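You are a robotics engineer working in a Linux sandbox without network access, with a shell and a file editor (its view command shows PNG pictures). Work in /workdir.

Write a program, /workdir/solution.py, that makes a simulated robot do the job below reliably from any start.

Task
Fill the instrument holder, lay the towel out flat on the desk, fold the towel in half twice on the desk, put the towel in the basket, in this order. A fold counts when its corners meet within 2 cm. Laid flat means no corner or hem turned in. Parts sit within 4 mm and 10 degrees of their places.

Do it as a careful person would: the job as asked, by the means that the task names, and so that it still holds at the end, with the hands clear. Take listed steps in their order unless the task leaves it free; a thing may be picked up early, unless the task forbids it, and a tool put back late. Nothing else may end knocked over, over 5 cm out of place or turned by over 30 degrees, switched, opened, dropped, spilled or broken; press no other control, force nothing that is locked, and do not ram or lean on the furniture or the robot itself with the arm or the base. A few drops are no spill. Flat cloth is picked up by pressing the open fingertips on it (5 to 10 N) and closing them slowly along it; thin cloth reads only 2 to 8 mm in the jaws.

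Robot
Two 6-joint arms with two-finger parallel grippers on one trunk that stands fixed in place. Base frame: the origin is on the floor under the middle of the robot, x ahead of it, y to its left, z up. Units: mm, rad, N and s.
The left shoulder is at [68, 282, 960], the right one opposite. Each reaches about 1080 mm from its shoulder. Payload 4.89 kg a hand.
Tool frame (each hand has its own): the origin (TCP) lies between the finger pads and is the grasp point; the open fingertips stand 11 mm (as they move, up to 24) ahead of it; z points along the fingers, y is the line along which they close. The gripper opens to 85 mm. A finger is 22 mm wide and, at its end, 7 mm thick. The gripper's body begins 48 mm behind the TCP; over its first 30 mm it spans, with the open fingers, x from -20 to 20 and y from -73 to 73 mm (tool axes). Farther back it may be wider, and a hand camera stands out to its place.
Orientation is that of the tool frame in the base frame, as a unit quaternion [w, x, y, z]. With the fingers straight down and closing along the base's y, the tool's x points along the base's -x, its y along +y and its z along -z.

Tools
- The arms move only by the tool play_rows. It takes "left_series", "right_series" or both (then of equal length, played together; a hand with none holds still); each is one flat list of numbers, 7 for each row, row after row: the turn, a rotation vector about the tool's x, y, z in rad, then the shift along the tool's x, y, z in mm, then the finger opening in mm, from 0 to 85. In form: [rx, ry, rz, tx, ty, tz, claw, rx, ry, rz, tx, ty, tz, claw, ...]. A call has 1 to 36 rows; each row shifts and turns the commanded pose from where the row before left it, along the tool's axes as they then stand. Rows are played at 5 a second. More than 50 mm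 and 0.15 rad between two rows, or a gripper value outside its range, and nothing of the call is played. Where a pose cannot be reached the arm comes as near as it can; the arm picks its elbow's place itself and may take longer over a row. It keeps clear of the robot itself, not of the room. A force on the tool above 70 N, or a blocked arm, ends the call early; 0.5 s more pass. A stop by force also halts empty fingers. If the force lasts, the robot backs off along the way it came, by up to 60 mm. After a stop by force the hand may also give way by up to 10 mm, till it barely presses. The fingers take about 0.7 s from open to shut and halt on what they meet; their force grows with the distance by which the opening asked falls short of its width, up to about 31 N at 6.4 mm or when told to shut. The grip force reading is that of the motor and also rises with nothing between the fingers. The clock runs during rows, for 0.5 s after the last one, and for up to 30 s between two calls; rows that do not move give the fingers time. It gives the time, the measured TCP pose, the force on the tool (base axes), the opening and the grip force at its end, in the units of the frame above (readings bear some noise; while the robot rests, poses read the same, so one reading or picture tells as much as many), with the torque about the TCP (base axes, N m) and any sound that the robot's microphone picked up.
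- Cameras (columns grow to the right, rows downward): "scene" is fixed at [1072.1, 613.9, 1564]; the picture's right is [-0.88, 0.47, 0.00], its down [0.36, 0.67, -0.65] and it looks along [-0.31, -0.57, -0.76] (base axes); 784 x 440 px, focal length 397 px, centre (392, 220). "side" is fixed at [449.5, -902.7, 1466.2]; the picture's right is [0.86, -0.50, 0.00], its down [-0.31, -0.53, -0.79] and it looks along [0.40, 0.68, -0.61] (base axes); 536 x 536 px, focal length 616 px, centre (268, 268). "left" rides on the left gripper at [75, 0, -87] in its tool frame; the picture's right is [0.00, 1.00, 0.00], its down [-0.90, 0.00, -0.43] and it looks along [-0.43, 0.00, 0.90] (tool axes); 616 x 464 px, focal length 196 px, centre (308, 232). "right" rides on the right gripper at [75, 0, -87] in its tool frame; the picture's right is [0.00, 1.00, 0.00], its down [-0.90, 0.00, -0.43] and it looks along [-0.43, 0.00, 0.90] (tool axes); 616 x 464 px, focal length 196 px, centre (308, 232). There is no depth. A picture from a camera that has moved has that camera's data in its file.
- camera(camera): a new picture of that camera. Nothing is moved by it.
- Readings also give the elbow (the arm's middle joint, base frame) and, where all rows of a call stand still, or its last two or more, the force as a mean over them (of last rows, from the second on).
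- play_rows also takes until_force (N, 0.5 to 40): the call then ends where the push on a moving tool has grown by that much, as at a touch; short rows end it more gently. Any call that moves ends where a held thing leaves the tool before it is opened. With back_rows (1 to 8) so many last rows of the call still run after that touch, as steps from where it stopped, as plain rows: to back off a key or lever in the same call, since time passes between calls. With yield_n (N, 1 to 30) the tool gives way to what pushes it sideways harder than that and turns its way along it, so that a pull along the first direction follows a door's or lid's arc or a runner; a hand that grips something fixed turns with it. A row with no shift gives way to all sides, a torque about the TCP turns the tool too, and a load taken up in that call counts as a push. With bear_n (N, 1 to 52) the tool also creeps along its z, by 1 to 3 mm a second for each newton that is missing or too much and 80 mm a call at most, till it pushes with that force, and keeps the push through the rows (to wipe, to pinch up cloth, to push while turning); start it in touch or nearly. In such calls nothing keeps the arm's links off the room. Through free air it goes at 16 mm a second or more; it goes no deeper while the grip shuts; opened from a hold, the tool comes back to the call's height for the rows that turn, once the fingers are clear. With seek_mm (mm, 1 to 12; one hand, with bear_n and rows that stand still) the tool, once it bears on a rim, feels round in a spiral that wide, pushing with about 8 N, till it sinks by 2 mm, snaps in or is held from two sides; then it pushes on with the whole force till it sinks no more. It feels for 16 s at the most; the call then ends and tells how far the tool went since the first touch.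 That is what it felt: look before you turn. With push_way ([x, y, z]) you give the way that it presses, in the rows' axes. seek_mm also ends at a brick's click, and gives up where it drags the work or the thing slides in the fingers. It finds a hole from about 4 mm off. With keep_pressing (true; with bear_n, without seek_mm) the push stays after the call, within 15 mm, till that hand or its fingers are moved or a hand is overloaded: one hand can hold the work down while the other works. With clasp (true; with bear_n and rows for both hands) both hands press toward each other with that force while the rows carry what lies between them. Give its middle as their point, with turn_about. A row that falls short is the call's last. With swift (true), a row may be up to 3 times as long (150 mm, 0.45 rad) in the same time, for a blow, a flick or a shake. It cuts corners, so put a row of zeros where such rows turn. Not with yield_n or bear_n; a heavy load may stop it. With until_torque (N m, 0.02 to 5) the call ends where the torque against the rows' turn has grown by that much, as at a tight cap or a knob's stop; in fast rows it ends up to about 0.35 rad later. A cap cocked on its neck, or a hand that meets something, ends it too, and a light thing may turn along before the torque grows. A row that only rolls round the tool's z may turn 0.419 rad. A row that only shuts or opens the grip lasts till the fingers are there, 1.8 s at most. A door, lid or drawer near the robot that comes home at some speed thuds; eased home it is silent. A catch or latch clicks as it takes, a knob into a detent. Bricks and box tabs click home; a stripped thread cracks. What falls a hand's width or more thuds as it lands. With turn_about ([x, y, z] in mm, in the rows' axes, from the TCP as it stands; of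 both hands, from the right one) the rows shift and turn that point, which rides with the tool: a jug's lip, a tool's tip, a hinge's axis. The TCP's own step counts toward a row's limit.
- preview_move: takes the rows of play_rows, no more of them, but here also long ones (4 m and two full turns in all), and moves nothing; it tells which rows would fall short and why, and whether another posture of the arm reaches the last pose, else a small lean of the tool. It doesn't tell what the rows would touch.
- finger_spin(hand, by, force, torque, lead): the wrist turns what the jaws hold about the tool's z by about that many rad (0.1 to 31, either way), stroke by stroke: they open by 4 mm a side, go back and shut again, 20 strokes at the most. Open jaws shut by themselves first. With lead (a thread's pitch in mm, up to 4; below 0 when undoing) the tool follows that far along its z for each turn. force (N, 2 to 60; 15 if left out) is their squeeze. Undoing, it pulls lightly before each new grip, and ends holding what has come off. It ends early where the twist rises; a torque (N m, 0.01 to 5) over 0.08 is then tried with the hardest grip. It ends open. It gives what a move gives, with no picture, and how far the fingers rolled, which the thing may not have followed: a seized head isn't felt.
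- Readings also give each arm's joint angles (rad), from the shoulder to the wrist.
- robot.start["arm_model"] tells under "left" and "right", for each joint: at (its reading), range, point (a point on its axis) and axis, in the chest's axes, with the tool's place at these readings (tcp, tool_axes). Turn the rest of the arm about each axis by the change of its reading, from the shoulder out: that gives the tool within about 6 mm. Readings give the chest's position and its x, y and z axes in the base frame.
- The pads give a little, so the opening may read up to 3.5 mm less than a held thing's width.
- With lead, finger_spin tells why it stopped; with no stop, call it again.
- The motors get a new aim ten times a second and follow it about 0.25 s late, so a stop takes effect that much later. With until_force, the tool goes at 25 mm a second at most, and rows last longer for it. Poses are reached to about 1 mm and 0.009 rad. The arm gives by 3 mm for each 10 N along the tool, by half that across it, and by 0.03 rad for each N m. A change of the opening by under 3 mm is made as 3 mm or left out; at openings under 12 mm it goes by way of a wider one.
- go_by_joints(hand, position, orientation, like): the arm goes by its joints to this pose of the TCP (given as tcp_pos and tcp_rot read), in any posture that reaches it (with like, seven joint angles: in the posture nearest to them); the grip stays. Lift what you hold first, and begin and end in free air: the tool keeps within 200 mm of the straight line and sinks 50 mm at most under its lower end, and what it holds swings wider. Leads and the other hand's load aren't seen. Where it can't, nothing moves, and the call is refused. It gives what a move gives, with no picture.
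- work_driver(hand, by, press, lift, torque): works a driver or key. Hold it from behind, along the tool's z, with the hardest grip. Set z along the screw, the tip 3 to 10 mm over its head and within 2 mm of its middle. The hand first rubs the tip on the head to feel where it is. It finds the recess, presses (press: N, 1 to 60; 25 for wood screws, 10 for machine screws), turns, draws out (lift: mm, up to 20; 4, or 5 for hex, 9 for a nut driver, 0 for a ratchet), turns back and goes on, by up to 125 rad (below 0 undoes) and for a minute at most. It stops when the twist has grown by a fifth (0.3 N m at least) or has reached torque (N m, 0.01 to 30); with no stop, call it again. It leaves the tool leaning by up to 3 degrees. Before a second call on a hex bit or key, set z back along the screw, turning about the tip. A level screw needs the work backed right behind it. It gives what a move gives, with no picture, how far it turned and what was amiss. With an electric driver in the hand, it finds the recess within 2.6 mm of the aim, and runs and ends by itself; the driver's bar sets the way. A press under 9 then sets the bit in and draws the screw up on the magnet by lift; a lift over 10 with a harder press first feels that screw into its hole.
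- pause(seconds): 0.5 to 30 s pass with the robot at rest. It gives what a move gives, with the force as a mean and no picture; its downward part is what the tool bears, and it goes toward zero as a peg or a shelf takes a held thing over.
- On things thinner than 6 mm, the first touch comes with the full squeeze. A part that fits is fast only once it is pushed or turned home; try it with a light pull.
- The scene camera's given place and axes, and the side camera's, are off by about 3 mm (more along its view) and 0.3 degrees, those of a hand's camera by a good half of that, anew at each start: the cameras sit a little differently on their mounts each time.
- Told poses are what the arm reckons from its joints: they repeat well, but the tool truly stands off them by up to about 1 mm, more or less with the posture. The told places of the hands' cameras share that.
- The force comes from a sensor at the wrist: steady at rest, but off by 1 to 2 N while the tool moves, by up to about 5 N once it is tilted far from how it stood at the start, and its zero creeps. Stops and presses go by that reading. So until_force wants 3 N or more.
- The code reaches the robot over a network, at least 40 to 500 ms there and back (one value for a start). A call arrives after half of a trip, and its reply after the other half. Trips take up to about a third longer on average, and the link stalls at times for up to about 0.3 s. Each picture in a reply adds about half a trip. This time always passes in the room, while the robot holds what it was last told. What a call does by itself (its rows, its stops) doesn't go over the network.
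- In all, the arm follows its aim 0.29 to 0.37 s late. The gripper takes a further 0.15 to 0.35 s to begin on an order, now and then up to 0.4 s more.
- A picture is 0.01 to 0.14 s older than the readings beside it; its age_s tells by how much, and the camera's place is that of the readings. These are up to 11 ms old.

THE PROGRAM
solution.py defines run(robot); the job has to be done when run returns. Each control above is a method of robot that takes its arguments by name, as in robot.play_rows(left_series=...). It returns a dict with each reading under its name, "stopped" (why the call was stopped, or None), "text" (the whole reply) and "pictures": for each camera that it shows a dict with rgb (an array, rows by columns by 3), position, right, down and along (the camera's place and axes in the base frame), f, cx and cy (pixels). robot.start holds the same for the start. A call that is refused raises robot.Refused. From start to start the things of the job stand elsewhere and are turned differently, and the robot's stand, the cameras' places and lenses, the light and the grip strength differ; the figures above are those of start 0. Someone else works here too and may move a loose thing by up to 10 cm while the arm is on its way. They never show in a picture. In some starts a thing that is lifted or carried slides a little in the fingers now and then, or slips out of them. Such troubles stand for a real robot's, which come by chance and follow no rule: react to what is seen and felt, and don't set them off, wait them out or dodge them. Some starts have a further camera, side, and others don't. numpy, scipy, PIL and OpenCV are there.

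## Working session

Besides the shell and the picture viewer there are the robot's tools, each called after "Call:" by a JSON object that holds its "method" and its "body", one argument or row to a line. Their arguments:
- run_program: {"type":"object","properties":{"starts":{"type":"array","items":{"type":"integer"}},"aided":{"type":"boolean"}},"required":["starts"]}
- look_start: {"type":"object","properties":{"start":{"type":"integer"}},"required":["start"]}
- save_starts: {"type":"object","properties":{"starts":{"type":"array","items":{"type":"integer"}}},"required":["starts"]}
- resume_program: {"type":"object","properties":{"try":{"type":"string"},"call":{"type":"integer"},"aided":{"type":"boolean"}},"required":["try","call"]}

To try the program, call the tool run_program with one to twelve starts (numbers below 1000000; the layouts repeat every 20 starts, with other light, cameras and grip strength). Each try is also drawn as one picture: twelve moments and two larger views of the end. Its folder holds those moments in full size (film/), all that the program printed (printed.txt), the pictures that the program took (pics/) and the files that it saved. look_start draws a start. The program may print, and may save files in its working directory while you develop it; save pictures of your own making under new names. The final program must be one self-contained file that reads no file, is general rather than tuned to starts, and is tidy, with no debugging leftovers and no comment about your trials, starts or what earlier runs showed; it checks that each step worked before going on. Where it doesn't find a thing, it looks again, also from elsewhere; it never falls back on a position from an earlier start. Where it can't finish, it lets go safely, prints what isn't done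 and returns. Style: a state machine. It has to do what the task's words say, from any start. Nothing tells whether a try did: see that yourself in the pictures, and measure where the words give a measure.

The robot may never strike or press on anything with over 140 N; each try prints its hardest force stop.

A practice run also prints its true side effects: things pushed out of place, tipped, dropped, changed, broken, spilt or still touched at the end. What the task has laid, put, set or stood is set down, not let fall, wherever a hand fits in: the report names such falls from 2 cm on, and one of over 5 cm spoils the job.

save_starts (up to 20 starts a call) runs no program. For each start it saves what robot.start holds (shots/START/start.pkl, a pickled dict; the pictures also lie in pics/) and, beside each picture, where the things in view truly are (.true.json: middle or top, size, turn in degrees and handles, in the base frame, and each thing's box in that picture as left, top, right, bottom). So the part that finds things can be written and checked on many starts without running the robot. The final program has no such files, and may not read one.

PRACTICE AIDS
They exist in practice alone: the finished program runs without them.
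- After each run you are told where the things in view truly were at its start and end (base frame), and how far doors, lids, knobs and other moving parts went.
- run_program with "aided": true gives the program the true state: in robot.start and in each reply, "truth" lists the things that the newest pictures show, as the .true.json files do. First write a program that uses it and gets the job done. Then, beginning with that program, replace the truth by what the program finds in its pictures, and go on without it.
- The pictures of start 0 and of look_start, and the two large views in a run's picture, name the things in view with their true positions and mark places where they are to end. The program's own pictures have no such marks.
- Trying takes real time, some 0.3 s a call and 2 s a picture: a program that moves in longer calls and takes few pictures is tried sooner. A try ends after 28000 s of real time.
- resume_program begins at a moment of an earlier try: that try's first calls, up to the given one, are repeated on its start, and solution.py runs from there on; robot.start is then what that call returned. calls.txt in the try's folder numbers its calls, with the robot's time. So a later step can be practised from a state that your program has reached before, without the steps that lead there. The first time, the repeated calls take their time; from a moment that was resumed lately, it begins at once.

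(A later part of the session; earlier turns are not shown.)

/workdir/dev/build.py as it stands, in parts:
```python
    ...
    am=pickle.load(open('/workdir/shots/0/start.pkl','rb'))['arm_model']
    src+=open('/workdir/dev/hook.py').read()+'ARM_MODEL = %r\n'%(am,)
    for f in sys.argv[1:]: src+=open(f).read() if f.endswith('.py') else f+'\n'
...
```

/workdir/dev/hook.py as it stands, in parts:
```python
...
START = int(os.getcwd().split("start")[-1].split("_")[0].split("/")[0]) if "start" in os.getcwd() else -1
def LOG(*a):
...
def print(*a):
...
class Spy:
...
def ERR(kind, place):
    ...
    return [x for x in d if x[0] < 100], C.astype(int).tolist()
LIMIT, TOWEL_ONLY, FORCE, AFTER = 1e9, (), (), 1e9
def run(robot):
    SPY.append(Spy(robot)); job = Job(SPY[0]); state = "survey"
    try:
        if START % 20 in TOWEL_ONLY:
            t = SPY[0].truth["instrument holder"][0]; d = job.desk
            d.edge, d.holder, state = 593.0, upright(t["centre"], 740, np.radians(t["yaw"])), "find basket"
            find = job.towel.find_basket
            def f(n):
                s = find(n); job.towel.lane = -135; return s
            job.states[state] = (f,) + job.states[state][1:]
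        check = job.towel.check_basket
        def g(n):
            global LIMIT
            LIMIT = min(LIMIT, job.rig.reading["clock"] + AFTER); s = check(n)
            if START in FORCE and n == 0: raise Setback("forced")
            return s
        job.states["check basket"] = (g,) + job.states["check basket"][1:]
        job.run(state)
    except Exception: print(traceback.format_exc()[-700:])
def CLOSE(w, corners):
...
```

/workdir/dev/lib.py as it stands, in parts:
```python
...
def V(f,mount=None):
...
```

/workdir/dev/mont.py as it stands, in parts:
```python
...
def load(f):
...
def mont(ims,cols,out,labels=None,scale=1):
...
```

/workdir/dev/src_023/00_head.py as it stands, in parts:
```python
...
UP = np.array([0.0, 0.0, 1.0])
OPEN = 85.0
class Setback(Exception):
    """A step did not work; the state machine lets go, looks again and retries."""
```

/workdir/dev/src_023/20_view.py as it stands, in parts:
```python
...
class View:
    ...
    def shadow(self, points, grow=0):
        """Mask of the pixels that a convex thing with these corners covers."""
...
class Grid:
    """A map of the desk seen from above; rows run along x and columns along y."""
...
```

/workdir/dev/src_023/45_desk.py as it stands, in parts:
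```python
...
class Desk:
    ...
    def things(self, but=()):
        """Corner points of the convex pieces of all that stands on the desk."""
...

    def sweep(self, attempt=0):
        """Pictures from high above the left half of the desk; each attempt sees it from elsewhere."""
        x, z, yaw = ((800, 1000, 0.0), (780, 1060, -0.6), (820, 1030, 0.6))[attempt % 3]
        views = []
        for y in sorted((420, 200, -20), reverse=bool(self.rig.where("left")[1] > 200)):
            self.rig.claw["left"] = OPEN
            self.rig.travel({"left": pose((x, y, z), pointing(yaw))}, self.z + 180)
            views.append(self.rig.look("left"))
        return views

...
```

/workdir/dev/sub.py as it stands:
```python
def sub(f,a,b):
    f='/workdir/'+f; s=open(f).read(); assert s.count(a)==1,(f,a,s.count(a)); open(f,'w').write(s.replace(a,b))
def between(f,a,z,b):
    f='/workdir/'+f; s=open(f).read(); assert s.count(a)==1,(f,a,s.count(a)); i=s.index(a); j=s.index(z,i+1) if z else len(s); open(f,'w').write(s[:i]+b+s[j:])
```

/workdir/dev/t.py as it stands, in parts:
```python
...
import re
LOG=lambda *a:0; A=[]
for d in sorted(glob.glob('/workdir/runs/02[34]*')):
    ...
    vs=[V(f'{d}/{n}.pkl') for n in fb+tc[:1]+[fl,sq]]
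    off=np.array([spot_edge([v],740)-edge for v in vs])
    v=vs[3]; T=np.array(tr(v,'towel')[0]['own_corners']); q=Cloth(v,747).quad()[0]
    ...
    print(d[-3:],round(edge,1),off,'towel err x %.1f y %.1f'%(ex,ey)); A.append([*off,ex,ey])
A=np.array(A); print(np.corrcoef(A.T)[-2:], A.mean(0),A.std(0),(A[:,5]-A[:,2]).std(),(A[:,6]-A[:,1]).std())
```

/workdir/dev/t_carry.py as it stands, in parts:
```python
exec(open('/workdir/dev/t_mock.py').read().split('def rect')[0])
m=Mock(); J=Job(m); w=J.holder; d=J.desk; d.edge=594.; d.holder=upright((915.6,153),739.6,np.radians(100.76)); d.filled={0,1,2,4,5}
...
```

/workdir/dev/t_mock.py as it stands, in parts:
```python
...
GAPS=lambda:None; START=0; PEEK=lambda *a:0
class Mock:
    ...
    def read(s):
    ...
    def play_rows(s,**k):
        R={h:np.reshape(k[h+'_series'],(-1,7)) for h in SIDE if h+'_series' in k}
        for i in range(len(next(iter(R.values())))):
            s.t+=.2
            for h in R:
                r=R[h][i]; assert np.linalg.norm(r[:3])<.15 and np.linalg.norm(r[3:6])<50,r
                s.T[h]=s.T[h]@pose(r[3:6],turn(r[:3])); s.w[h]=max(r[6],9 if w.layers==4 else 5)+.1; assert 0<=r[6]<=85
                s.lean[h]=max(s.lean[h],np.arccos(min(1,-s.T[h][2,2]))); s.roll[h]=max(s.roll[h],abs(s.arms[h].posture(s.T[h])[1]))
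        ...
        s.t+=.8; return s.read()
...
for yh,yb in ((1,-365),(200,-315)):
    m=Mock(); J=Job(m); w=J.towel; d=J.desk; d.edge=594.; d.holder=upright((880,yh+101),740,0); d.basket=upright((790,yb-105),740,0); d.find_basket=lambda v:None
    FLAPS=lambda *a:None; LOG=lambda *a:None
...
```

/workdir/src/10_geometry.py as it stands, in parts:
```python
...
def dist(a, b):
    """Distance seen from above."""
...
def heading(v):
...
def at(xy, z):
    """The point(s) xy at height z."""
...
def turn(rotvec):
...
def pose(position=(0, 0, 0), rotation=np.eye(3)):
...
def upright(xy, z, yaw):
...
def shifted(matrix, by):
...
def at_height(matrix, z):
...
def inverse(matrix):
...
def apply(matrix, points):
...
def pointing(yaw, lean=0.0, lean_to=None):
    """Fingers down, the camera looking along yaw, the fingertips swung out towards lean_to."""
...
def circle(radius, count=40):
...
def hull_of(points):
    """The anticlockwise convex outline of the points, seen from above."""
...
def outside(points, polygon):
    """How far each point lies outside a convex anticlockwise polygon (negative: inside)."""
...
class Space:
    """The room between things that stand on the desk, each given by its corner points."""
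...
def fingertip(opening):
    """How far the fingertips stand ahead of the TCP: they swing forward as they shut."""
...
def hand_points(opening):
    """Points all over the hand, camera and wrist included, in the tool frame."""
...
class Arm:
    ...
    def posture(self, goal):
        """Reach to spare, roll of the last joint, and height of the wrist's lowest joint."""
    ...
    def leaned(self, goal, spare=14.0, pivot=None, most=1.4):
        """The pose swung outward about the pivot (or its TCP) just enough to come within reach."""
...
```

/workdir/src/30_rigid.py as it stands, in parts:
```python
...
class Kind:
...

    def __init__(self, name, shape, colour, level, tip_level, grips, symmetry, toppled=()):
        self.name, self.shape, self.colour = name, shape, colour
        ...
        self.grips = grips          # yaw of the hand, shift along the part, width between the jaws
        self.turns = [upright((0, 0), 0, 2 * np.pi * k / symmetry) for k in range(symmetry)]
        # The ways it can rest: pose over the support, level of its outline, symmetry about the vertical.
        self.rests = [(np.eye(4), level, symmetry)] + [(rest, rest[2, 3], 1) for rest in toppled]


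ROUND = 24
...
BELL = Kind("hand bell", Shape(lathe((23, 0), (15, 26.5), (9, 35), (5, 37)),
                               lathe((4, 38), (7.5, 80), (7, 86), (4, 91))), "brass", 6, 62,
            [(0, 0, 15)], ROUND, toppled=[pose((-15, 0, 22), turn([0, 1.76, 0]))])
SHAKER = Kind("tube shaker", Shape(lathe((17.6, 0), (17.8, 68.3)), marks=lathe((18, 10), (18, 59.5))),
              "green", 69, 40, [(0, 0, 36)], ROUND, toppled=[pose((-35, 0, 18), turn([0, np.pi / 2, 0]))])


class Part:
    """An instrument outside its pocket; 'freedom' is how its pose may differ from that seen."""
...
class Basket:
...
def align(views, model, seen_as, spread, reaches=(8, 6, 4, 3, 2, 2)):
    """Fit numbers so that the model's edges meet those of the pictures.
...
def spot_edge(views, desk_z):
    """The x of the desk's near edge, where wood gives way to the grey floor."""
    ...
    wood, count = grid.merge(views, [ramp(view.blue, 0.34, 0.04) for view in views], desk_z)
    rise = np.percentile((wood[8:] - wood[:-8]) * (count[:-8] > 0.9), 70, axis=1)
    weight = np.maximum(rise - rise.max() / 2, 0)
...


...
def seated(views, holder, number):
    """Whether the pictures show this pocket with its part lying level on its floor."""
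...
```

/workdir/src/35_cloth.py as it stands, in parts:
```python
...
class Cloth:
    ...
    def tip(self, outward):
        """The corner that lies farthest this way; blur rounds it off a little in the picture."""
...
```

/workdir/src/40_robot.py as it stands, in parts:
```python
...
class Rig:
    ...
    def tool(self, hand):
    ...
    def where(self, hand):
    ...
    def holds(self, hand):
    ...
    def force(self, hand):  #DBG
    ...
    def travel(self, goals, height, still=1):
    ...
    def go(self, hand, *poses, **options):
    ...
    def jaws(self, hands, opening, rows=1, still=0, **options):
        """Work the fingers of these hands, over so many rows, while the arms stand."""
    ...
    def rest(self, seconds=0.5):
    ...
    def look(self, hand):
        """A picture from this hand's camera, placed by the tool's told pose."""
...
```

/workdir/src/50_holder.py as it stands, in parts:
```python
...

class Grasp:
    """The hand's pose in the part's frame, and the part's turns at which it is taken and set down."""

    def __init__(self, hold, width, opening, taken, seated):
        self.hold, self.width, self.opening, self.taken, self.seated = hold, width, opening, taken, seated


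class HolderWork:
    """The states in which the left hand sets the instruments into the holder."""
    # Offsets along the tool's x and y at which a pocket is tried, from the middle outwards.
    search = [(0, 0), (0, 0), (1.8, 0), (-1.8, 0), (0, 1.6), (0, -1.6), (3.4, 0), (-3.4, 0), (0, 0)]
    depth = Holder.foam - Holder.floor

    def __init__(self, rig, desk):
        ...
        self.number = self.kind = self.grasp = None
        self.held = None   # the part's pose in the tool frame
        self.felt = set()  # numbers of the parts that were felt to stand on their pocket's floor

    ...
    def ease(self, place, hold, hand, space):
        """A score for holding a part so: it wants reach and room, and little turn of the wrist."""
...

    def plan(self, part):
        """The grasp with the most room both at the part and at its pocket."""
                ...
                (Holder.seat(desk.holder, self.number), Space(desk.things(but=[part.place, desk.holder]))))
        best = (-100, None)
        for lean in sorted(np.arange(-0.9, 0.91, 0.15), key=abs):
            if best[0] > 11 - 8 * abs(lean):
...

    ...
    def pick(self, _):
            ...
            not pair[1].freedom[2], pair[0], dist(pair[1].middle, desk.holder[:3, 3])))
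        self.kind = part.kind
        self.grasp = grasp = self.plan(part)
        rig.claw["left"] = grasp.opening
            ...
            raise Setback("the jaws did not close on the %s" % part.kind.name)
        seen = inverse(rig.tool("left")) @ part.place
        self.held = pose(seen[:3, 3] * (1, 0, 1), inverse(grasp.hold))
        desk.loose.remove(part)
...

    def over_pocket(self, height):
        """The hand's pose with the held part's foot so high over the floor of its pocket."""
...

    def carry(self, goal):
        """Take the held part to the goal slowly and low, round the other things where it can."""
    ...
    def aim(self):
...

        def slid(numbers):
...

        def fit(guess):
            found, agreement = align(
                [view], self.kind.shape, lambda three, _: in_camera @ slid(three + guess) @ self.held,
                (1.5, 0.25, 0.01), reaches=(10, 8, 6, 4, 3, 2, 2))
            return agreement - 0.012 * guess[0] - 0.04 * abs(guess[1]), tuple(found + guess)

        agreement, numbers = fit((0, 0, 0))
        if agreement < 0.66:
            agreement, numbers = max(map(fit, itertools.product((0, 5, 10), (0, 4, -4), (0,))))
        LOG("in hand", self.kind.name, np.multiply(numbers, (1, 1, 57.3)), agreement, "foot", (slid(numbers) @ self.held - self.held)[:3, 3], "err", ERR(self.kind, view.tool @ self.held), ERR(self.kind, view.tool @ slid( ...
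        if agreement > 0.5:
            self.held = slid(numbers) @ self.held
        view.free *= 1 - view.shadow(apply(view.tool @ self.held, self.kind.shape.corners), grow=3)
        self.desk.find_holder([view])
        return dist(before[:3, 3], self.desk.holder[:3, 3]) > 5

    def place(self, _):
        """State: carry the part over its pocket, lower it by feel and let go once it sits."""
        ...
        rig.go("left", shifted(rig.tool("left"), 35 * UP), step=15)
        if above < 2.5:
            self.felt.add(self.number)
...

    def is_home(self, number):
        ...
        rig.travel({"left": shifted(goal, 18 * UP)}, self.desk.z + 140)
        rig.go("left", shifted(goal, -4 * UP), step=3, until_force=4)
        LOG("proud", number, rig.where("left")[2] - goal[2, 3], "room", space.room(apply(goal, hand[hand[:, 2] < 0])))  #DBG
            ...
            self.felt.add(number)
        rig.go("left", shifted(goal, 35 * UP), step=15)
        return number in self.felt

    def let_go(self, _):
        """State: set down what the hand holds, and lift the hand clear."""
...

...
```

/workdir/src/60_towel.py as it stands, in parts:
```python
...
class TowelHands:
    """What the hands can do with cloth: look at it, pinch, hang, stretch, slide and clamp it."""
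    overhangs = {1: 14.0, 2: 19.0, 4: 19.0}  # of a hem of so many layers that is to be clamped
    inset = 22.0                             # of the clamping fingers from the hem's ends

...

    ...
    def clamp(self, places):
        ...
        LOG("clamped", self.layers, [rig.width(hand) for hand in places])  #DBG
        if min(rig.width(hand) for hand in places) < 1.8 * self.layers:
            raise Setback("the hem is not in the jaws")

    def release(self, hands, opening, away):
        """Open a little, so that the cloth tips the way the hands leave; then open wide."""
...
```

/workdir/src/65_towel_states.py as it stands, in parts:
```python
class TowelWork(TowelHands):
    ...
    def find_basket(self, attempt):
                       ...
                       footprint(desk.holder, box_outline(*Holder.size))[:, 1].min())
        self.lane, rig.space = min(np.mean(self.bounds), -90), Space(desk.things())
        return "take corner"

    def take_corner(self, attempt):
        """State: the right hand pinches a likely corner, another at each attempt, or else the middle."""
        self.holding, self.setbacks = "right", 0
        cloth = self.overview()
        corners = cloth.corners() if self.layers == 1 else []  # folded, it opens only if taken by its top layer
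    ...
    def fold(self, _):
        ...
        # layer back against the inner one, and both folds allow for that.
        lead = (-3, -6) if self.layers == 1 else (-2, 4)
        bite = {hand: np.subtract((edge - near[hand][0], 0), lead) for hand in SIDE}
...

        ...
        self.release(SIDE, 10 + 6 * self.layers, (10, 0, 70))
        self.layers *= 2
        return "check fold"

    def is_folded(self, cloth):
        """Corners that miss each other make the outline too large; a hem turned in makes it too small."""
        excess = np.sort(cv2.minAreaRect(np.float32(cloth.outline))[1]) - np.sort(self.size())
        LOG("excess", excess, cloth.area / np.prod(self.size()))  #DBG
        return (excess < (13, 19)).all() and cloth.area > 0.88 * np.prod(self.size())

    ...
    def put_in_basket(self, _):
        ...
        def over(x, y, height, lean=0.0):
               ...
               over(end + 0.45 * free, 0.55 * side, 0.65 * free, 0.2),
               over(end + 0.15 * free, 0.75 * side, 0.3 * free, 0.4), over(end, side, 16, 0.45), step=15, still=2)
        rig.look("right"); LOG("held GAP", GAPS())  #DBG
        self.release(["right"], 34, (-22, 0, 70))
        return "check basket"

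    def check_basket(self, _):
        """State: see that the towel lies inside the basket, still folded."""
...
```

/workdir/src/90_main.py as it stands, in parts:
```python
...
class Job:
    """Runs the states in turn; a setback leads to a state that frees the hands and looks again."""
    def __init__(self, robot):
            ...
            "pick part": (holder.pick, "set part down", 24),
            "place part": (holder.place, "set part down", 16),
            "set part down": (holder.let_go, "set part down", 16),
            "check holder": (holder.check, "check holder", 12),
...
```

```bash
cd /workdir/dev; python3 - <<'EOF'
s=open('t.py').read()
s=s.replace("LOG=lambda","def se(v):\n    try: return spot_edge([v],740)\n    except Setback: return np.nan\nLOG=lambda").replace("spot_edge([v],740)-edge","se(v)-edge").replace("A=np.array(A);","A=np.nan_to_num(np.array(A));")
open('t.py','w').write(s)
EOF
python3 t.py; python3 t_box.py ../runs/02[234]* | cut -c1-150
```

```text
130 592.9 [ nan  nan 1.2  1.49 1.81] towel err x 5.8 y -0.7
146 592.4 [6.6  5.02 0.52 0.98 0.98] towel err x -1.2 y 0.1
t72 592.8 [ nan  nan  nan 2.03 0.91] towel err x 1.9 y -0.3
t80 592.5 [4.91 5.78 1.21 0.93 1.38] towel err x -1.9 y -0.2
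t82 592.4 [ nan  nan 2.22 2.37 2.16] towel err x 2.2 y -2.3
t85 593.4 [  nan   nan -1.82 -1.11 -1.41] towel err x -0.8 y -3.5
t87 592.3 [ nan  nan 0.84 1.13 0.94] towel err x 3.5 y -3.2
t91 593.7 [  nan   nan  0.52  0.19 -0.11] towel err x 1.6 y -0.0
t96 592.4 [ nan  nan 1.05 0.98 1.07] towel err x 0.3 y -1.7
t97 592.5 [ nan  nan 0.36 1.17 1.35] towel err x 2.0 y -4.9
t99 593.2 [  nan   nan -0.89 -0.76 -1.2 ] towel err x -3.2 y -1.6
101 592.7 [ nan  nan 5.85 5.01 4.95] towel err x 2.9 y -2.3
102 593.4 [  nan   nan -1.96 -1.58 -1.34] towel err x 2.8 y -3.6
103 593.1 [  nan   nan -3.42 -3.21 -3.29] towel err x -3.2 y -0.6
104 592.4 [ nan  nan 1.09 1.26 1.31] towel err x 1.4 y -3.3
105 592.2 [5.96  nan 1.79 1.21 1.74] towel err x 0.1 y 0.3
107 593.0 [ nan  nan 4.36 4.06 3.65] towel err x 3.9 y -3.6
108 592.5 [  nan   nan -2.7  -2.5  -1.79] towel err x 1.4 y -0.3
109 593.3 [ nan  nan 2.94 3.27 3.55] towel err x 9.8 y -3.5
112 594.3 [ nan  nan 0.63 0.58 0.41] towel err x 4.0 y -4.0
116 592.5 [ nan  nan 2.38 3.01 2.91] towel err x 4.9 y -1.5
118 593.8 [  nan   nan -3.44 -3.53 -3.01] towel err x -2.7 y -2.0
[[-0.33 -0.33  0.56  0.62  0.64  1.   -0.38]
 [ 0.52  0.39 -0.15 -0.18 -0.17 -0.38  1.  ]] [ 0.79  0.49  0.58  0.77  0.77  1.62 -1.95] [2.01 1.56 2.28 2.16 2.07 3.09 1.54] 2.6020745338175715 1.7123996552457352
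110 f2 g  8 231x303 a1.01 | f4 g 12 152x236 a1.03 | b4 g 17 157x238 a1.01
126 f2 g 11 229x301 a1.00 | f4 g 10 150x236 a1.00 | b4 g 17 153x236 a0.99
t60 f2 g  6 230x302 a1.01 | f4 g 13 153x234 a1.04 | b4 g 17 156x232 a0.98
t62 f2 g  8 226x300 a0.99 | f4 g 12 149x237 a1.00 | b4 g 19 149x231 a0.93
t64 f2 g  5 231x305 a1.03 | f4 g  4 152x235 a1.03 | b4 g 12 154x232 a0.99
t71 f2 g  6 232x308 a1.03 | f4 g 10 156x238 a1.05 | b4 g 11 154x237 a1.01
t75 f2 g  8 229x301 a1.00 | f4 g 12 152x234 a1.02 | b4 g  9 151x225 a0.96
t76 f2 g  9 231x305 a1.03 | f4 g  6 152x238 a1.03 | b4 g 10 156x236 a1.01
t77 f2 g  9 230x305 a1.03 | f4 g  7 147x239 a1.01
t79 f2 g  9 229x304 a1.02 | f4 g  7 153x235 a1.02 | b4 g 11 150x229 a0.98
130 f2 g  9 232x303 a1.02 | f4 g 15 155x233 a1.03 | b4 g 17 158x237 a1.03
146 f2 g 10 226x303 a0.99 | f4 g 12 149x235 a1.00 | b4 g 17 154x233 a0.97
t72 f2 g 10 229x303 a1.01 | f4 g 15 153x236 a1.04 | b4 g 20 154x236 a1.00
t80 f2 g 10 227x300 a0.99 | f4 g 13 151x231 a1.00 | b4 g 19 152x230 a0.97
t82 f2 g 10 230x303 a1.01 | f4 g 14 153x235 a1.04 | b4 g 15 155x232 a0.97
t85 f2 g  8 229x302 a1.01 | f4 g  4 146x236 a0.99 | b4 g 15 152x233 a1.00
t87 f2 g  9 231x304 a1.02 | f4 g 11 154x234 a1.04 | b4 g 11 153x233 a0.99
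t91 f2 g  7 229x303 a1.00 | f4 g  6 150x237 a1.01 | b4 g 13 152x237 a1.00
t96 f2 g  8 229x302 a1.01 | f4 g 12 151x234 a1.02 | b4 g 12 155x234 a0.96
t97 f2 g  6 229x302 a1.00 | f4 g  7 150x237 a1.01 | b4 g 12 154x236 a0.99
t99 f2 g  8 227x301 a0.99 | f4 g  7 151x235 a1.01 | b4 g 14 151x233 a0.97
101 f2 g  6 226x300 a0.98 | f4 g  9 150x231 a1.01 | b4 g 11 151x229 a0.98
102 f2 g  6 231x304 a1.03 | f4 g  9 155x236 a1.06 | b4 g 12 155x234 a1.02
103 f2 g  7 228x304 a1.01 | f4 g 13 146x239 a1.00 | b4 g 18 151x236 a1.02
104 f2 g  7 229x302 a1.00 | f4 g 10 151x234 a1.02 | b4 g  8 155x234 a0.96
105 f2 g  9 226x305 a1.01 | f4 g  8 146x235 a1.00 | b4 g  4 152x235 a0.99
107 f2 g  7 227x304 a0.99 | f4 g  9 149x232 a1.00 | b4 g  8 151x230 a0.97
108 f2 g 10 232x306 a1.04 | f4 g 10 151x238 a1.04 | b4 g 16 156x241 a1.01
109 f2 g 29 237x309 a1.04 | f4 g 29 156x239 a1.05 | f2 g  7 231x305 a1.02 | f4 g 13 154x236 a1.05
112 f2 g  5 230x304 a1.01 | f4 g  8 153x235 a1.05 | b4 g 13 152x236 a1.01
116 f2 g  9 230x304 a1.01 | f4 g 15 153x235 a1.04 | b4 g 12 153x234 a1.02
118 f2 g  7 229x304 a1.01 | f4 g 10 147x239 a1.01 | b4 g 29 150x243 a1.01
```

```bash
cd /workdir/dev; cat > t2.py <<'EOF'
import sys,re
import numpy as np
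for d in sys.argv[1:]:
    H=None
    for l in open(d+'/log.txt'):
        m=re.search(r'snap \S+ \((\[\[.*?\]\])',l)
        if m: P=T if 'T' in dir() else None; T=np.array(eval(m.group(1)))
        m=re.search(r'R (\[.*?\])',l)
        if m: R=np.array(eval(m.group(1)))
        if l.startswith('folded? 4'): order=T[:,2].argsort()
        if l.startswith('before basket'): B=T[order]
        if l.startswith('clamped 4'): y=R[1]; w=l.split()[-1]
        if l.startswith('held GAP'): H=T[order]; R0=R*(1,1,0)+(0,0,744)
        if l.startswith('basket?'):
            f=lambda A:' '.join(','.join('%3d'%x for x in r) for r in A)
            print(d[-3:],f(B[:,:2]-(595,y)),w,'|',f(H-R0),'|',f(T[order]-R0))
EOF
python3 t2.py ../runs/02[34]*; python3 - <<'EOF'
exec(open('/workdir/dev/lib.py').read())
import re
ims=[];lab=[]
for s in (118,103,108,104,105,107):
    for l in open('/workdir/runs/024_start%d/log.txt'%s):
        m=re.search(r'snap (\S+)',l)
        if m: last=m.group(1)
        if l.startswith('held GAP'):
            v=V('/workdir/runs/024_start%d/%s.pkl'%(s,last)); ims.append(np.uint8(255*(cv2.resize(v.bgr[150:330,220:440],None,fx=2.2,fy=2.2,interpolation=cv2.INTER_CUBIC).clip(0,255)/255)**.7)); lab.append(str(s))
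mont(ims,3,'/workdir/v/a.png',lab)
EOF
```

```text
130 -23, 18 -21, 23 -16, 31 -13, 24 [9.2] |  -1, 18, 31   0, 23, 33   7, 30, 30   7, 24, 34 | -21, 17, 14 -15, 21, 25  -8, 29, 28  -4, 22, 36
146 -21, 26 -17, 30 -11, 33 -13, 28 [8.8] |  -3, 22, 26  -1, 27, 25   6, 32, 27  15, 23, 39 | -17, 25,  4 -13, 29,  9  -2, 33, 17  -2, 28, 23
t72 -24, 21 -22, 26 -17, 32 -18, 30 [10.4] |  -1, 20, 30   0, 26, 33  11, 31, 32  12, 27, 37 | -20, 20,  3 -16, 26,  9  -4, 33, 16  -3, 29, 26
t80 -24, 24 -19, 31 -15, 33 -14, 30 [10.4] |  -2, 22, 30   0, 29, 27   6, 34, 29  16, 24, 40 | -18, 23,  3 -12, 30,  9  -4, 34, 18   0, 31, 24
t82 -23, 23 -20, 29 -17, 34 -18, 31 [9.3] |  -1, 22, 33   3, 29, 27   8, 34, 31  12, 29, 39 | -18, 24,  3 -10, 29, 11  -6, 34, 18  -5, 30, 29
t85 -21, 35 -19, 38 -17, 36 -17, 32 [10.5] |  -8, 30, 25   0, 37, 27  10, 34, 35  12, 29, 39 | -21, 33,  5 -11, 40, 11  -8, 38, 19  -6, 34, 24
t87 -21, 27 -20, 31 -17, 37 -18, 28 [9.2] |  -9, 23, 24  -5, 30, 30   3, 38, 31   9, 26, 39 | -18, 30,  3 -16, 32, 11 -10, 38, 17 -10, 28, 23
t91 -21, 31 -20, 33 -15, 34 -18, 29 [9.0] |  -9, 25, 27  -2, 33, 31   6, 35, 32  12, 26, 43 | -21, 28,  3 -14, 33,  7  -9, 35, 17 -11, 30, 22
t96 -20, 25 -18, 27 -13, 34 -16, 29 [9.9] |  -2, 24, 25   0, 27, 27   6, 35, 28   8, 28, 37 | -11, 25,  3 -11, 26,  9  -2, 34, 15  -1, 30, 21
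t97 -23, 32 -23, 35 -21, 38 -20, 32 [9.6] |  -9, 25, 25  -4, 31, 27   3, 37, 31  10, 29, 41 | -16, 31,  3 -13, 35,  8  -7, 39, 16  -6, 33, 27
t99 -19, 36 -16, 39 -14, 36 -19, 28 [9.6] |  -6, 31, 23  -2, 37, 26  11, 32, 33  13, 23, 42 | -14, 37,  3 -14, 39,  9  -5, 35, 22  -8, 26, 24
101 -21, 29 -19, 34 -21, 37 -24, 26 [9.1] |  -8, 25, 24  -6, 31, 27   3, 36, 35   6, 24, 43 | -14, 32,  3 -14, 35,  8 -13, 37, 16 -13, 26, 22
102 -18, 28 -18, 32 -20, 34 -22, 22 [8.8] |  -7, 22, 21  -6, 27, 24   1, 34, 32   4, 21, 40 | -11, 31,  3 -12, 32,  8 -11, 34, 19 -12, 22, 23
103 -16, 32 -13, 34 -16, 24 -19, 18 [9.5] |  -5, 26, 22  -1, 30, 19   6, 23, 30   5, 17, 37 | -16, 28,  3  -3, 35,  8  -5, 25, 18  -8, 17, 21
104 -22, 27 -21, 30 -22, 35 -22, 29 [9.2] |  -9, 22, 27  -5, 27, 27   0, 34, 34  10, 26, 43 | -19, 27,  3 -16, 29,  9 -13, 33, 15 -12, 28, 27
105 -24, 28 -22, 31 -21, 34 -22, 29 [9.5] |  -9, 23, 27  -6, 27, 29   5, 33, 35  12, 24, 45 | -13, 29,  3 -13, 29,  9 -11, 33, 20 -11, 29, 26
107 -21, 29 -22, 33 -22, 36 -22, 29 [8.8] |  -9, 23, 25  -8, 29, 27   0, 36, 34   9, 26, 44 | -13, 29,  3 -13, 34,  8 -13, 36, 13 -13, 28, 21
108 -21, 23 -19, 27 -16, 31 -18, 27 [9.5] |   0, 21, 25   3, 26, 21   5, 32, 31  10, 25, 38 | -15, 23,  5  -6, 27, 11  -2, 33, 17  -2, 29, 23
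112 -16, 34 -16, 37 -18, 36 -22, 25 [9.9] |  -5, 31, 22  -1, 36, 26   3, 36, 34   6, 24, 44 |  -9, 36,  3  -9, 37,  8 -10, 35, 14 -12, 24, 21
116 -22, 21 -23, 27 -20, 34 -22, 28 [10.1] |   0, 20, 28   0, 27, 33   5, 34, 37   9, 26, 42 | -17, 22,  3 -15, 28,  9 -14, 34, 14 -12, 28, 22
118 -13, 36 -10, 39 -15, 29 -17, 24 [8.8] |  -2, 32, 21   3, 37, 20   6, 28, 32   6, 20, 39 | -26, 23,  3   0, 37,  3  -2, 31, 16  -5, 25, 22
```

View /workdir/v/a.png

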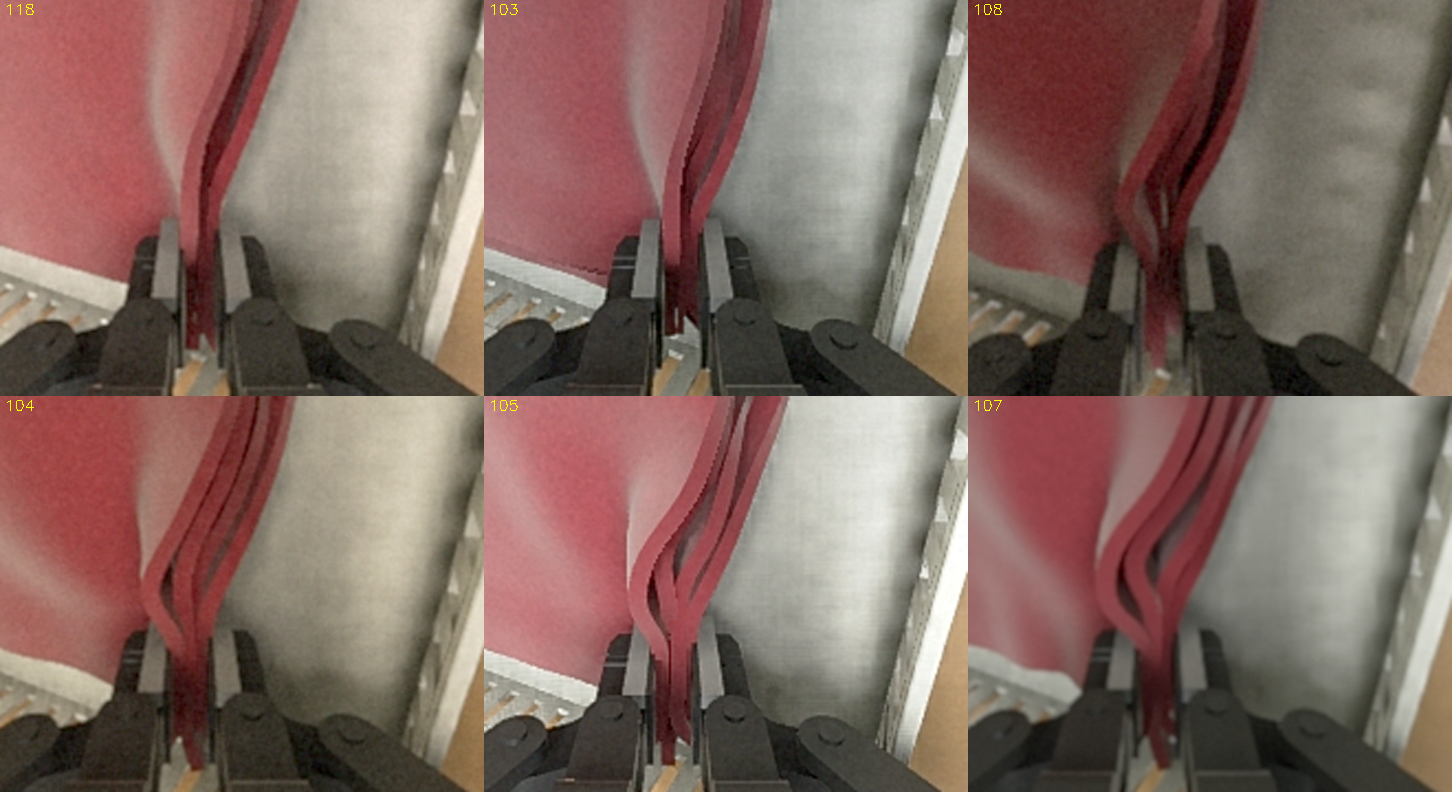

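```bash
cd /workdir/dev; grep -n "def spot_edge" -A12 ../src/30_rigid.py; cat > ed.py <<'EOF'
from sub import *
G='src/10_geometry.py'; K='src/30_rigid.py'; R='src/40_robot.py'; D='src/45_desk.py'; T='src/60_towel.py'; S='src/65_towel_states.py'; M='src/90_main.py'; C='src/35_cloth.py'; H='src/50_holder.py'
# ---- parts
sub(K,'(count[:-8] > 0.9), 70, axis=1)','(count[:-8] > 0.9), 80, axis=1)')
sub(K,'grips, symmetry, toppled=()):','grips, symmetry, toppled=(), ends=1):')
sub(K,'''        self.turns = [upright((0, 0), 0, 2 * np.pi * k / symmetry) for k in range(symmetry)]
''','''        # The turns that leave it as it is; with two like ends it may also be turned over.
        self.turns = [upright((0, 0), end * shape.height, 2 * np.pi * k / symmetry)
                      @ pose(rotation=turn([end * np.pi, 0, 0])) for end in range(ends) for k in range(symmetry)]
''')
sub(K,'''              "green", 69, 40, [(0, 0, 36)], ROUND, toppled=[pose((-35, 0, 18), turn([0, np.pi / 2, 0]))])''',
'''              "green", 69, 40, [(0, 0, 36)], ROUND,
              toppled=[pose((-35, 0, 18), turn([0, np.pi / 2, 0]))], ends=2)''')
sub(D,'''    def sweep(self''','''    def free_spot(self, near):
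        """A place with room all round, well within the left hand's reach."""
        spots = Grid((self.edge + 90, -50), (self.edge + 250, 450), 15).xy.reshape(-1, 2)
        room = np.min([outside(spots, hull_of(thing)) for thing in self.things() + self.heap], 0)
        return spots[(np.minimum(room, 100) - 0.05 * dist(spots, near)).argmax()]

    def sweep(self''')
between(H,'class Grasp:','class HolderWork','''class Grasp:
    """The hand's pose in the part's frame, and the part's turns at which it is taken and seated.

    Without a turn for the seat, the grasp only serves to bring the part to a handier place.
    """

    def __init__(self, hold, width, opening, taken=np.eye(4), seated=None):
        self.hold, self.width, self.opening, self.taken, self.seated = hold, width, opening, taken, seated


''')
sub(H,'''        self.held = None   # the part's pose in the tool frame
        self.felt = set()  # numbers''','''        self.gripped = self.held = None  # the part's pose in the tool frame when it was taken, and now
        self.slip = np.zeros(3)          # how it has slid since: down, sideways and round
        self.rest = None                 # a pose in which it would rest on the desk
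        self.felt = set()                # numbers''')
sub(H,'''        best = (-100, None)
        for lean''','''        best = max([(-100, None), *self.fetches(part, ends[0][1])], key=lambda option: option[0])
        for lean''')
sub(H,'''    def plan(self, part):''','''    def fetches(self, part, space):
        """Scores and grasps, across it or end to end, for a toppled part that cannot be set up at once."""
        kind = part.kind
        ways = [(kind.tip_level + 6, kind.grips[0][2]), (kind.shape.height / 2, kind.shape.height)] * 2
        for quarter, (level, width) in enumerate(ways):
            if part.place[2, 2] < 0.7 and width < OPEN - 10:
                spot, opening = apply(part.place, level * UP), min(OPEN, width + 20)
                above = pose(spot, pointing(heading(part.place[:, 2]) + quarter * np.pi / 2))
                hold = inverse(part.place) @ self.arm.leaned(above @ pose((6 - fingertip(width)) * UP), pivot=spot)
                yield self.ease(part.place, hold, hand_points(opening), space) - 22, Grasp(hold, width, opening)

    def plan(self, part):''')
between(H,'        self.held = pose(seen[:3, 3]','    def over_pocket','''        self.gripped = self.held = pose(seen[:3, 3], inverse(grasp.hold) @ inverse(grasp.taken)) @ grasp.taken
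        self.held[1, 3], self.slip = inverse(grasp.hold)[1, 3], np.zeros(3)  # the jaws centre it
        desk.loose.remove(part)
        if grasp.seated is None:
            self.rest = part.place
            return "put part aside"
        self.rest = at_height(desk.holder, desk.z) @ grasp.seated
        return "place part"

''')
between(H,'        def fit(guess):','        view.free *= 1 - view.shadow(apply(view.tool','''        def fit(guess):
            found, agreement = align(
                [view], self.kind.shape, lambda three, _: in_camera @ slid(three + guess) @ self.gripped,
                (1.5, 0.25, 0.01), reaches=(10, 8, 6, 4, 3, 2, 2))
            return agreement - abs(guess - self.slip) @ (0.012, 0.03, 0), tuple(found + guess)

        agreement, numbers = fit(self.slip)
        if agreement < 0.66:  # the rim of a round pocket would pass for a round part that slid sideways
            sideways = (0, 4, -4) if len(self.kind.turns) < ROUND else (0,)
            agreement, numbers = max(map(fit, itertools.product(range(0, 25, 5), sideways, (0,))))
        LOG("in hand", self.kind.name, np.multiply(numbers, (1, 1, 57.3)), agreement, "foot", (slid(numbers) @ self.gripped - self.held)[:3, 3], "err", ERR(self.kind, view.tool @ self.held), ERR(self.kind, view.tool @ slid(numbers) @ self.gripped))  #DBG
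        if agreement > 0.45:
            self.slip = np.maximum(numbers, (-1, -5, -1))
            self.held = slid(self.slip) @ self.gripped
''')
sub(H,'        if above < 2.5:','        if above < 2.5 and self.slip[0] < 3:')
between(H,'        rig.go("left", shifted(goal, -4 * UP), step=3','        rig.go("left", shifted(goal, 35 * UP), step=15)\n        return number','''        touched = rig.go("left", shifted(goal, -6 * UP), step=3, until_force=4)
        LOG("proud", number, rig.where("left")[2] - goal[2, 3], "room", space.room(apply(goal, hand[hand[:, 2] < 0])))  #DBG
        if rig.where("left")[2] - goal[2, 3] > 3.5:
            rig.go("left", *(shifted(rig.tool("left"), at(aside, 0.0)) for aside in [*circle(4, 12), (0, 0)]),
                   still=5, bear_n=5)
            LOG("proud after easing", number, rig.where("left")[2] - goal[2, 3])  #DBG
        if touched and abs(rig.where("left")[2] - goal[2, 3]) <= 3.5:
            self.felt.add(number)
''')
sub(H,'''    def let_go(self, _):''','''    def put_aside(self, _):
        """State: take a held part to a free spot of the desk, where it can be grasped afresh."""
        if self.rig.holds("left") and self.held is not None:
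            spot = at(self.desk.free_spot(self.rig.where("left")), self.rest[2, 3] + 25)
            self.carry(pose(spot, self.rest) @ inverse(self.held))
        return "set part down"

    def let_go(self, _):''')
sub(H,'''        self.kind = part.kind
''','''        self.kind, self.held = part.kind, None
''')
sub(M,'''            "place part": (holder.place, "set part down", 16),
''','''            "place part": (holder.place, "put part aside", 16),
            "put part aside": (holder.put_aside, "set part down", 16),
''')
# ---- towel
sub(T,'overhangs = {1: 14.0, 2: 19.0, 4: 19.0}','overhangs = {1: 13.0, 2: 19.0, 4: 20.0}')
sub(T,'''        if min(rig.width(hand) for hand in places) < 1.8 * self.layers:
            raise Setback("the hem is not in the jaws")
''','''        if not all(1.8 < rig.width(hand) / self.layers < 4 for hand in places):
            raise Setback("the hem does not lie flat in the jaws")

    def pat(self, hand, xy, level):
        """Press lightly on the stacked corners, which lie on this level, so that they stay together."""
        rig, goal = self.rig, self.tip(hand, xy, level + 6)
        rig.claw[hand] = 12.0
        rig.travel({hand: shifted(goal, 40 * UP)}, 0)
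        rig.go(hand, goal, step=5, until_force=3)
        LOG("patted", rig.where(hand)[2] - goal[2, 3] + 6, rig.force(hand))  #DBG
        rig.go(hand, shifted(goal, 70 * UP), step=20)
''')
sub(S,'''        self.lane, rig.space = min(np.mean(self.bounds), -90), Space(desk.things())
''','''        self.lane, rig.space = min(np.mean(self.bounds), -90), Space(desk.things())
        # Overhangs are judged by the right camera, so it has to see the desk's edge where the left one does.
        rig.travel({"right": self.tip("right", (desk.edge + 150 + 60 * yaw, self.lane - 100), height - 30)}, 0)
        view = rig.look("right")
        LOG("right camera off", spot_edge([view], desk.z) - desk.edge)  #DBG
        rig.mount["right"] = inverse(view.told) @ shifted(view.camera, (desk.edge - spot_edge([view], desk.z), 0, 0))
''')
sub(S,'else (-2, 4)','else (-1, 4)')
sub(S,'''        self.layers *= 2
''','''        self.layers *= 2
        if self.layers == 4:
            rig.look("left"); LOG("unpatted", GAPS())  #DBG
            self.pat("left", goal + (6, gap / 2 + 8), 0)
''')
sub(S,'over(end, side, 16, 0.45)','over(end, side, 20, 0.45)')
sub(S,'''        self.release(["right"], 34, (-22, 0, 70))
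''','''        self.release(["right"], 34, (-22, 0, 70))
        rig.look("right"); LOG("unpatted", GAPS())  #DBG
        self.pat("right", apply(desk.basket, (end + 5, side + inset - 20, 0)), Basket.floor)
''')
sub(S,'(excess < (13, 19)).all()','(excess < (9.5, 16.5)).all()')
EOF
python3 ed.py && sed -i 's/d.find_basket=lambda v:None/d.find_basket=lambda v:None; spot_edge=lambda *a:594./' t_mock.py && python3 t_mock.py | head -17
```

```text
266:def spot_edge(views, desk_z):
267-    """The x of the desk's near edge, where wood gives way to the grey floor."""
268-    y = np.mean([view.position[1] for view in views])
269-    grid = Grid((400, y - 300), (800, y + 250), 1.0)
270-    wood, count = grid.merge(views, [ramp(view.blue, 0.34, 0.04) for view in views], desk_z)
271-    rise = np.percentile((wood[8:] - wood[:-8]) * (count[:-8] > 0.9), 70, axis=1)
272-    weight = np.maximum(rise - rise.max() / 2, 0)
273-    if rise.max() < 0.4:
274-        raise Setback("the desk's edge is not in view")
275-    return weight @ grid.xy[4:-4, 0, 0] / weight.sum()
276-
277-
278-def peaks(score, grid, count, apart):
find basket -> take corner 9 s lean [0. 0.] roll [0.   1.56] near 455
take corner -> take tail 13 s lean [0. 0.] roll [1.37 2.59] near 176
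take tail -> lay diagonal 29 s lean [0.  0.6] roll [1.65 2.58] near 144
lay diagonal -> take neighbour 25 s lean [0.  0.1] roll [1.34 1.8 ] near 201
take neighbour -> lay flat 13 s lean [0.   0.08] roll [0.   1.64] near 96
lay flat -> check flat 23 s lean [0.5  0.08] roll [1.32 0.88] near 81
check flat -> fold 17 s lean [0.6  0.18] roll [1.37 1.6 ] near 80
turn over -> SETBACK the hem does not lie flat in the jaws 20 s lean [1.05 1.05] roll [1.37 1.62] near 94
fold -> SETBACK the hem does not lie flat in the jaws 21 s lean [1.05 1.05] roll [1.37 1.62] near 94
check fold -> SETBACK the corners do not meet 3 s lean [1.05 1.05] roll [1.37 1.61] near 99
fold -> SETBACK the towel does not slide into place 107 s lean [0.25 0.2 ] roll [1.95 2.36] near 43
put in basket -> SETBACK the towel does not slide into place 88 s lean [0.25 0.2 ] roll [1.95 2.36] near 23
check basket -> SETBACK the towel does not lie folded in the basket 3 s lean [0.  0.2] roll [0.   1.74] near 23
Gave up at 'x'. Not done: fill the holder; lay the towel flat and fold it twice; put the towel in the basket; check it all once more.
give up -> None 26 s lean [0.2 0.1] roll [1.65 1.74] near 74
recover towel -> find basket 6 s lean [0. 0.] roll [1.65 1.45] near 413
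home 7.600000000000002
```

```bash
cd /workdir/dev; cat > ed.py <<'EOF'
from sub import *
T='src/60_towel.py'; H='src/50_holder.py'
between(H,'        seen = inverse(rig.tool("left")) @ part.place','        desk.loose.remove(part)','''        seen, planned = inverse(rig.tool("left")) @ part.place @ grasp.taken, inverse(grasp.hold)
        self.gripped = pose((seen[0, 3], planned[1, 3], seen[2, 3]), planned)  # the jaws centre and square it
        self.held, self.slip = self.gripped, np.zeros(3)
''')
between(T,'        rig, goal = self.rig, self.tip(hand, xy, level + 6)','    def release(','''        rig, goal = self.rig, self.tip(hand, xy, level + 18)
        rig.claw[hand] = 12.0
        rig.travel({hand: shifted(goal, 30 * UP)}, 0)
        rig.go(hand, goal, step=10)
        rig.jaws([hand], 12.0, rows=3, bear_n=4)
        LOG("patted", rig.where(hand)[2] - goal[2, 3] + 18, rig.force(hand))  #DBG
        rig.go(hand, shifted(goal, 60 * UP), step=20)

''')
sub('dev/hook.py','''        job.run(state)
''','''        h = job.holder; done = []; place = h.place; fetches = h.fetches
        def p(n):
            mode = TOPPLE.get(START)
            if mode and h.kind.name == mode[0] and not done:
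                done.append(1)
                if mode[1] is None:
                    h.carry(h.over_pocket(h.depth + 14)); raise Setback("forced aside")
                T = pose(at(job.desk.free_spot(job.rig.where("left")), 800), h.rest) @ inverse(h.held); h.carry(T)
                T = pose(T[:3, 3], turn(-0.85 * T[:3, 1] * np.sign(T[0, 0]) * -1) @ T[:3, :3]); job.rig.go("left", T)
                return "set part down"
            return place(n)
        def f2(part, space):
            mode = TOPPLE.get(START); once = mode and mode[1] and len(done) == 1 and part.place[2, 2] < 0.7
            if once: done.append(2)
            return [(s + (100 if once and abs(g.width - mode[1]) < 5 else 0), g) for s, g in fetches(part, space)]
        h.fetches = f2; job.states["place part"] = (p,) + job.states["place part"][1:]
        job.run(state)
''')
sub('dev/hook.py','LIMIT, TOWEL_ONLY,','TOPPLE = {}\nLIMIT, TOWEL_ONLY,')
sub('dev/t_mock.py','9 if w.layers==4 else 5','2.5*w.layers')
EOF
python3 ed.py; python3 t_mock.py | head -17 | tail -10; cat > t.py <<'EOF'
exec(open('/workdir/dev/lib.py').read())
S=pickle.load(open('/workdir/shots/0/start.pkl','rb'))
class R: start=S; Refused=Exception
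J=Job(R); d=J.desk; h=J.holder; d.holder=upright((939,232),740,0.04); d.edge=594
LOG=lambda *a: out.append(a[2])
for kind,n in ((SHAKER,5),(BELL,3)):
  out=[]; h.number=n; d.filled=set(range(6))-{n}
  for xy in ((1038,41),(1038,-60),(1040,480),(720,100),(780,-40)):
    row=[]; t=time.time()
    for yaw in range(0,360,30):
        p=Part(kind,upright(xy,740,np.radians(yaw))@kind.rests[1][0],(4,4,0,0,0,.1),1); d.loose=[p]
        try: g=h.plan(p); row.append('%4d%s'%(out[-1],'f' if g.seated is None else ' '))
        except Setback: row.append('   - ')
    print(xy,*row,'%.1fs'%((time.time()-t)/12))
print(d.free_spot((900,200)))
EOF
python3 t.py
```

```text
turn over -> check flat 43 s lean [1.05 1.05] roll [1.37 1.68] near 69
fold -> check fold 35 s lean [1.05 1.05] roll [1.37 1.64] near 94
check fold -> fold 3 s lean [0.14 0.  ] roll [1.37 1.61] near 108
fold -> check fold 56 s lean [1.05 1.05] roll [1.93 2.34] near 24
put in basket -> check basket 64 s lean [0.25 1.05] roll [1.94 2.35] near 24
check basket -> check holder 2 s lean [0. 0.] roll [0.   1.77] near 415
Gave up at 'x'. Not done: fill the holder; lay the towel flat and fold it twice; check it all once more.
give up -> None 15 s lean [0. 0.] roll [1.37 0.  ] near 416
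recover towel -> take tail 3 s lean [0. 0.] roll [1.37 0.  ] near 416
home 6.800000000000002
(1038, 41)    1    -2   -14f  -17f    0     0     1    -3   -14f  -18f    0     0  0.9s
(1038, -60)   -5     -     -     -   -16     0   -16     -     -     -   -16     0  0.8s
(1040, 480)    1     1     0    -9     3     1     1     1     0    -9     3     1  0.8s
(720, 100)    1     1     3     3     1     1     1     1     3     3     1     1  1.0s
(780, -40)    1     1     3     3     1     1     1     1     3     3     1     1  0.8s
(1038, 41)    -     -   -46f  -24f  -18f  -10f  -10   -15   -26f  -41f    -     -  0.6s
(1038, -60)    -     -     -   -40f   -8   -10    -6   -34f    -     -     -     -  0.5s
(1040, 480)  -11f  -17f  -20f  -17f    1    -4   -10f   -5   -11f  -15f  -19f  -18f 0.6s
(720, 100)  -10f  -10f   -8     1    -2    -6    -6    -3     1     1   -10f  -10f 0.7s
(780, -40)  -10f  -10f   -8     0    -4   -10f   -5    -2     1   -10f  -10f  -10f 0.6s
[729 205]
```

```bash
cd /workdir/dev; cat > ed.py <<'EOF'
from sub import *
H='src/50_holder.py'
sub(H,'''        if grasp.seated is None:
            self.rest = part.place
''','''        if grasp.seated is None:  # it is most easily set up when it lies across the arm's reach
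            rests = [pose(part.place[:3, 3], upright((0, 0), 0, yaw - heading(part.place[:, 2])) @ part.place)
                     for yaw in (1.7, -2.3)]
            self.rest = min(rests, key=lambda rest: abs(self.arm.posture(rest @ grasp.hold)[1]))
''')
EOF
python3 ed.py; python3 build.py 'LIMIT = 1250; TOPPLE = {113: ("tube shaker", 68), 114: ("hand bell", 15), 115: ("tube shaker", 36), 117: ("hand bell", None), 119: ("cowbell", None)}'
```

```text
2028 lines
```

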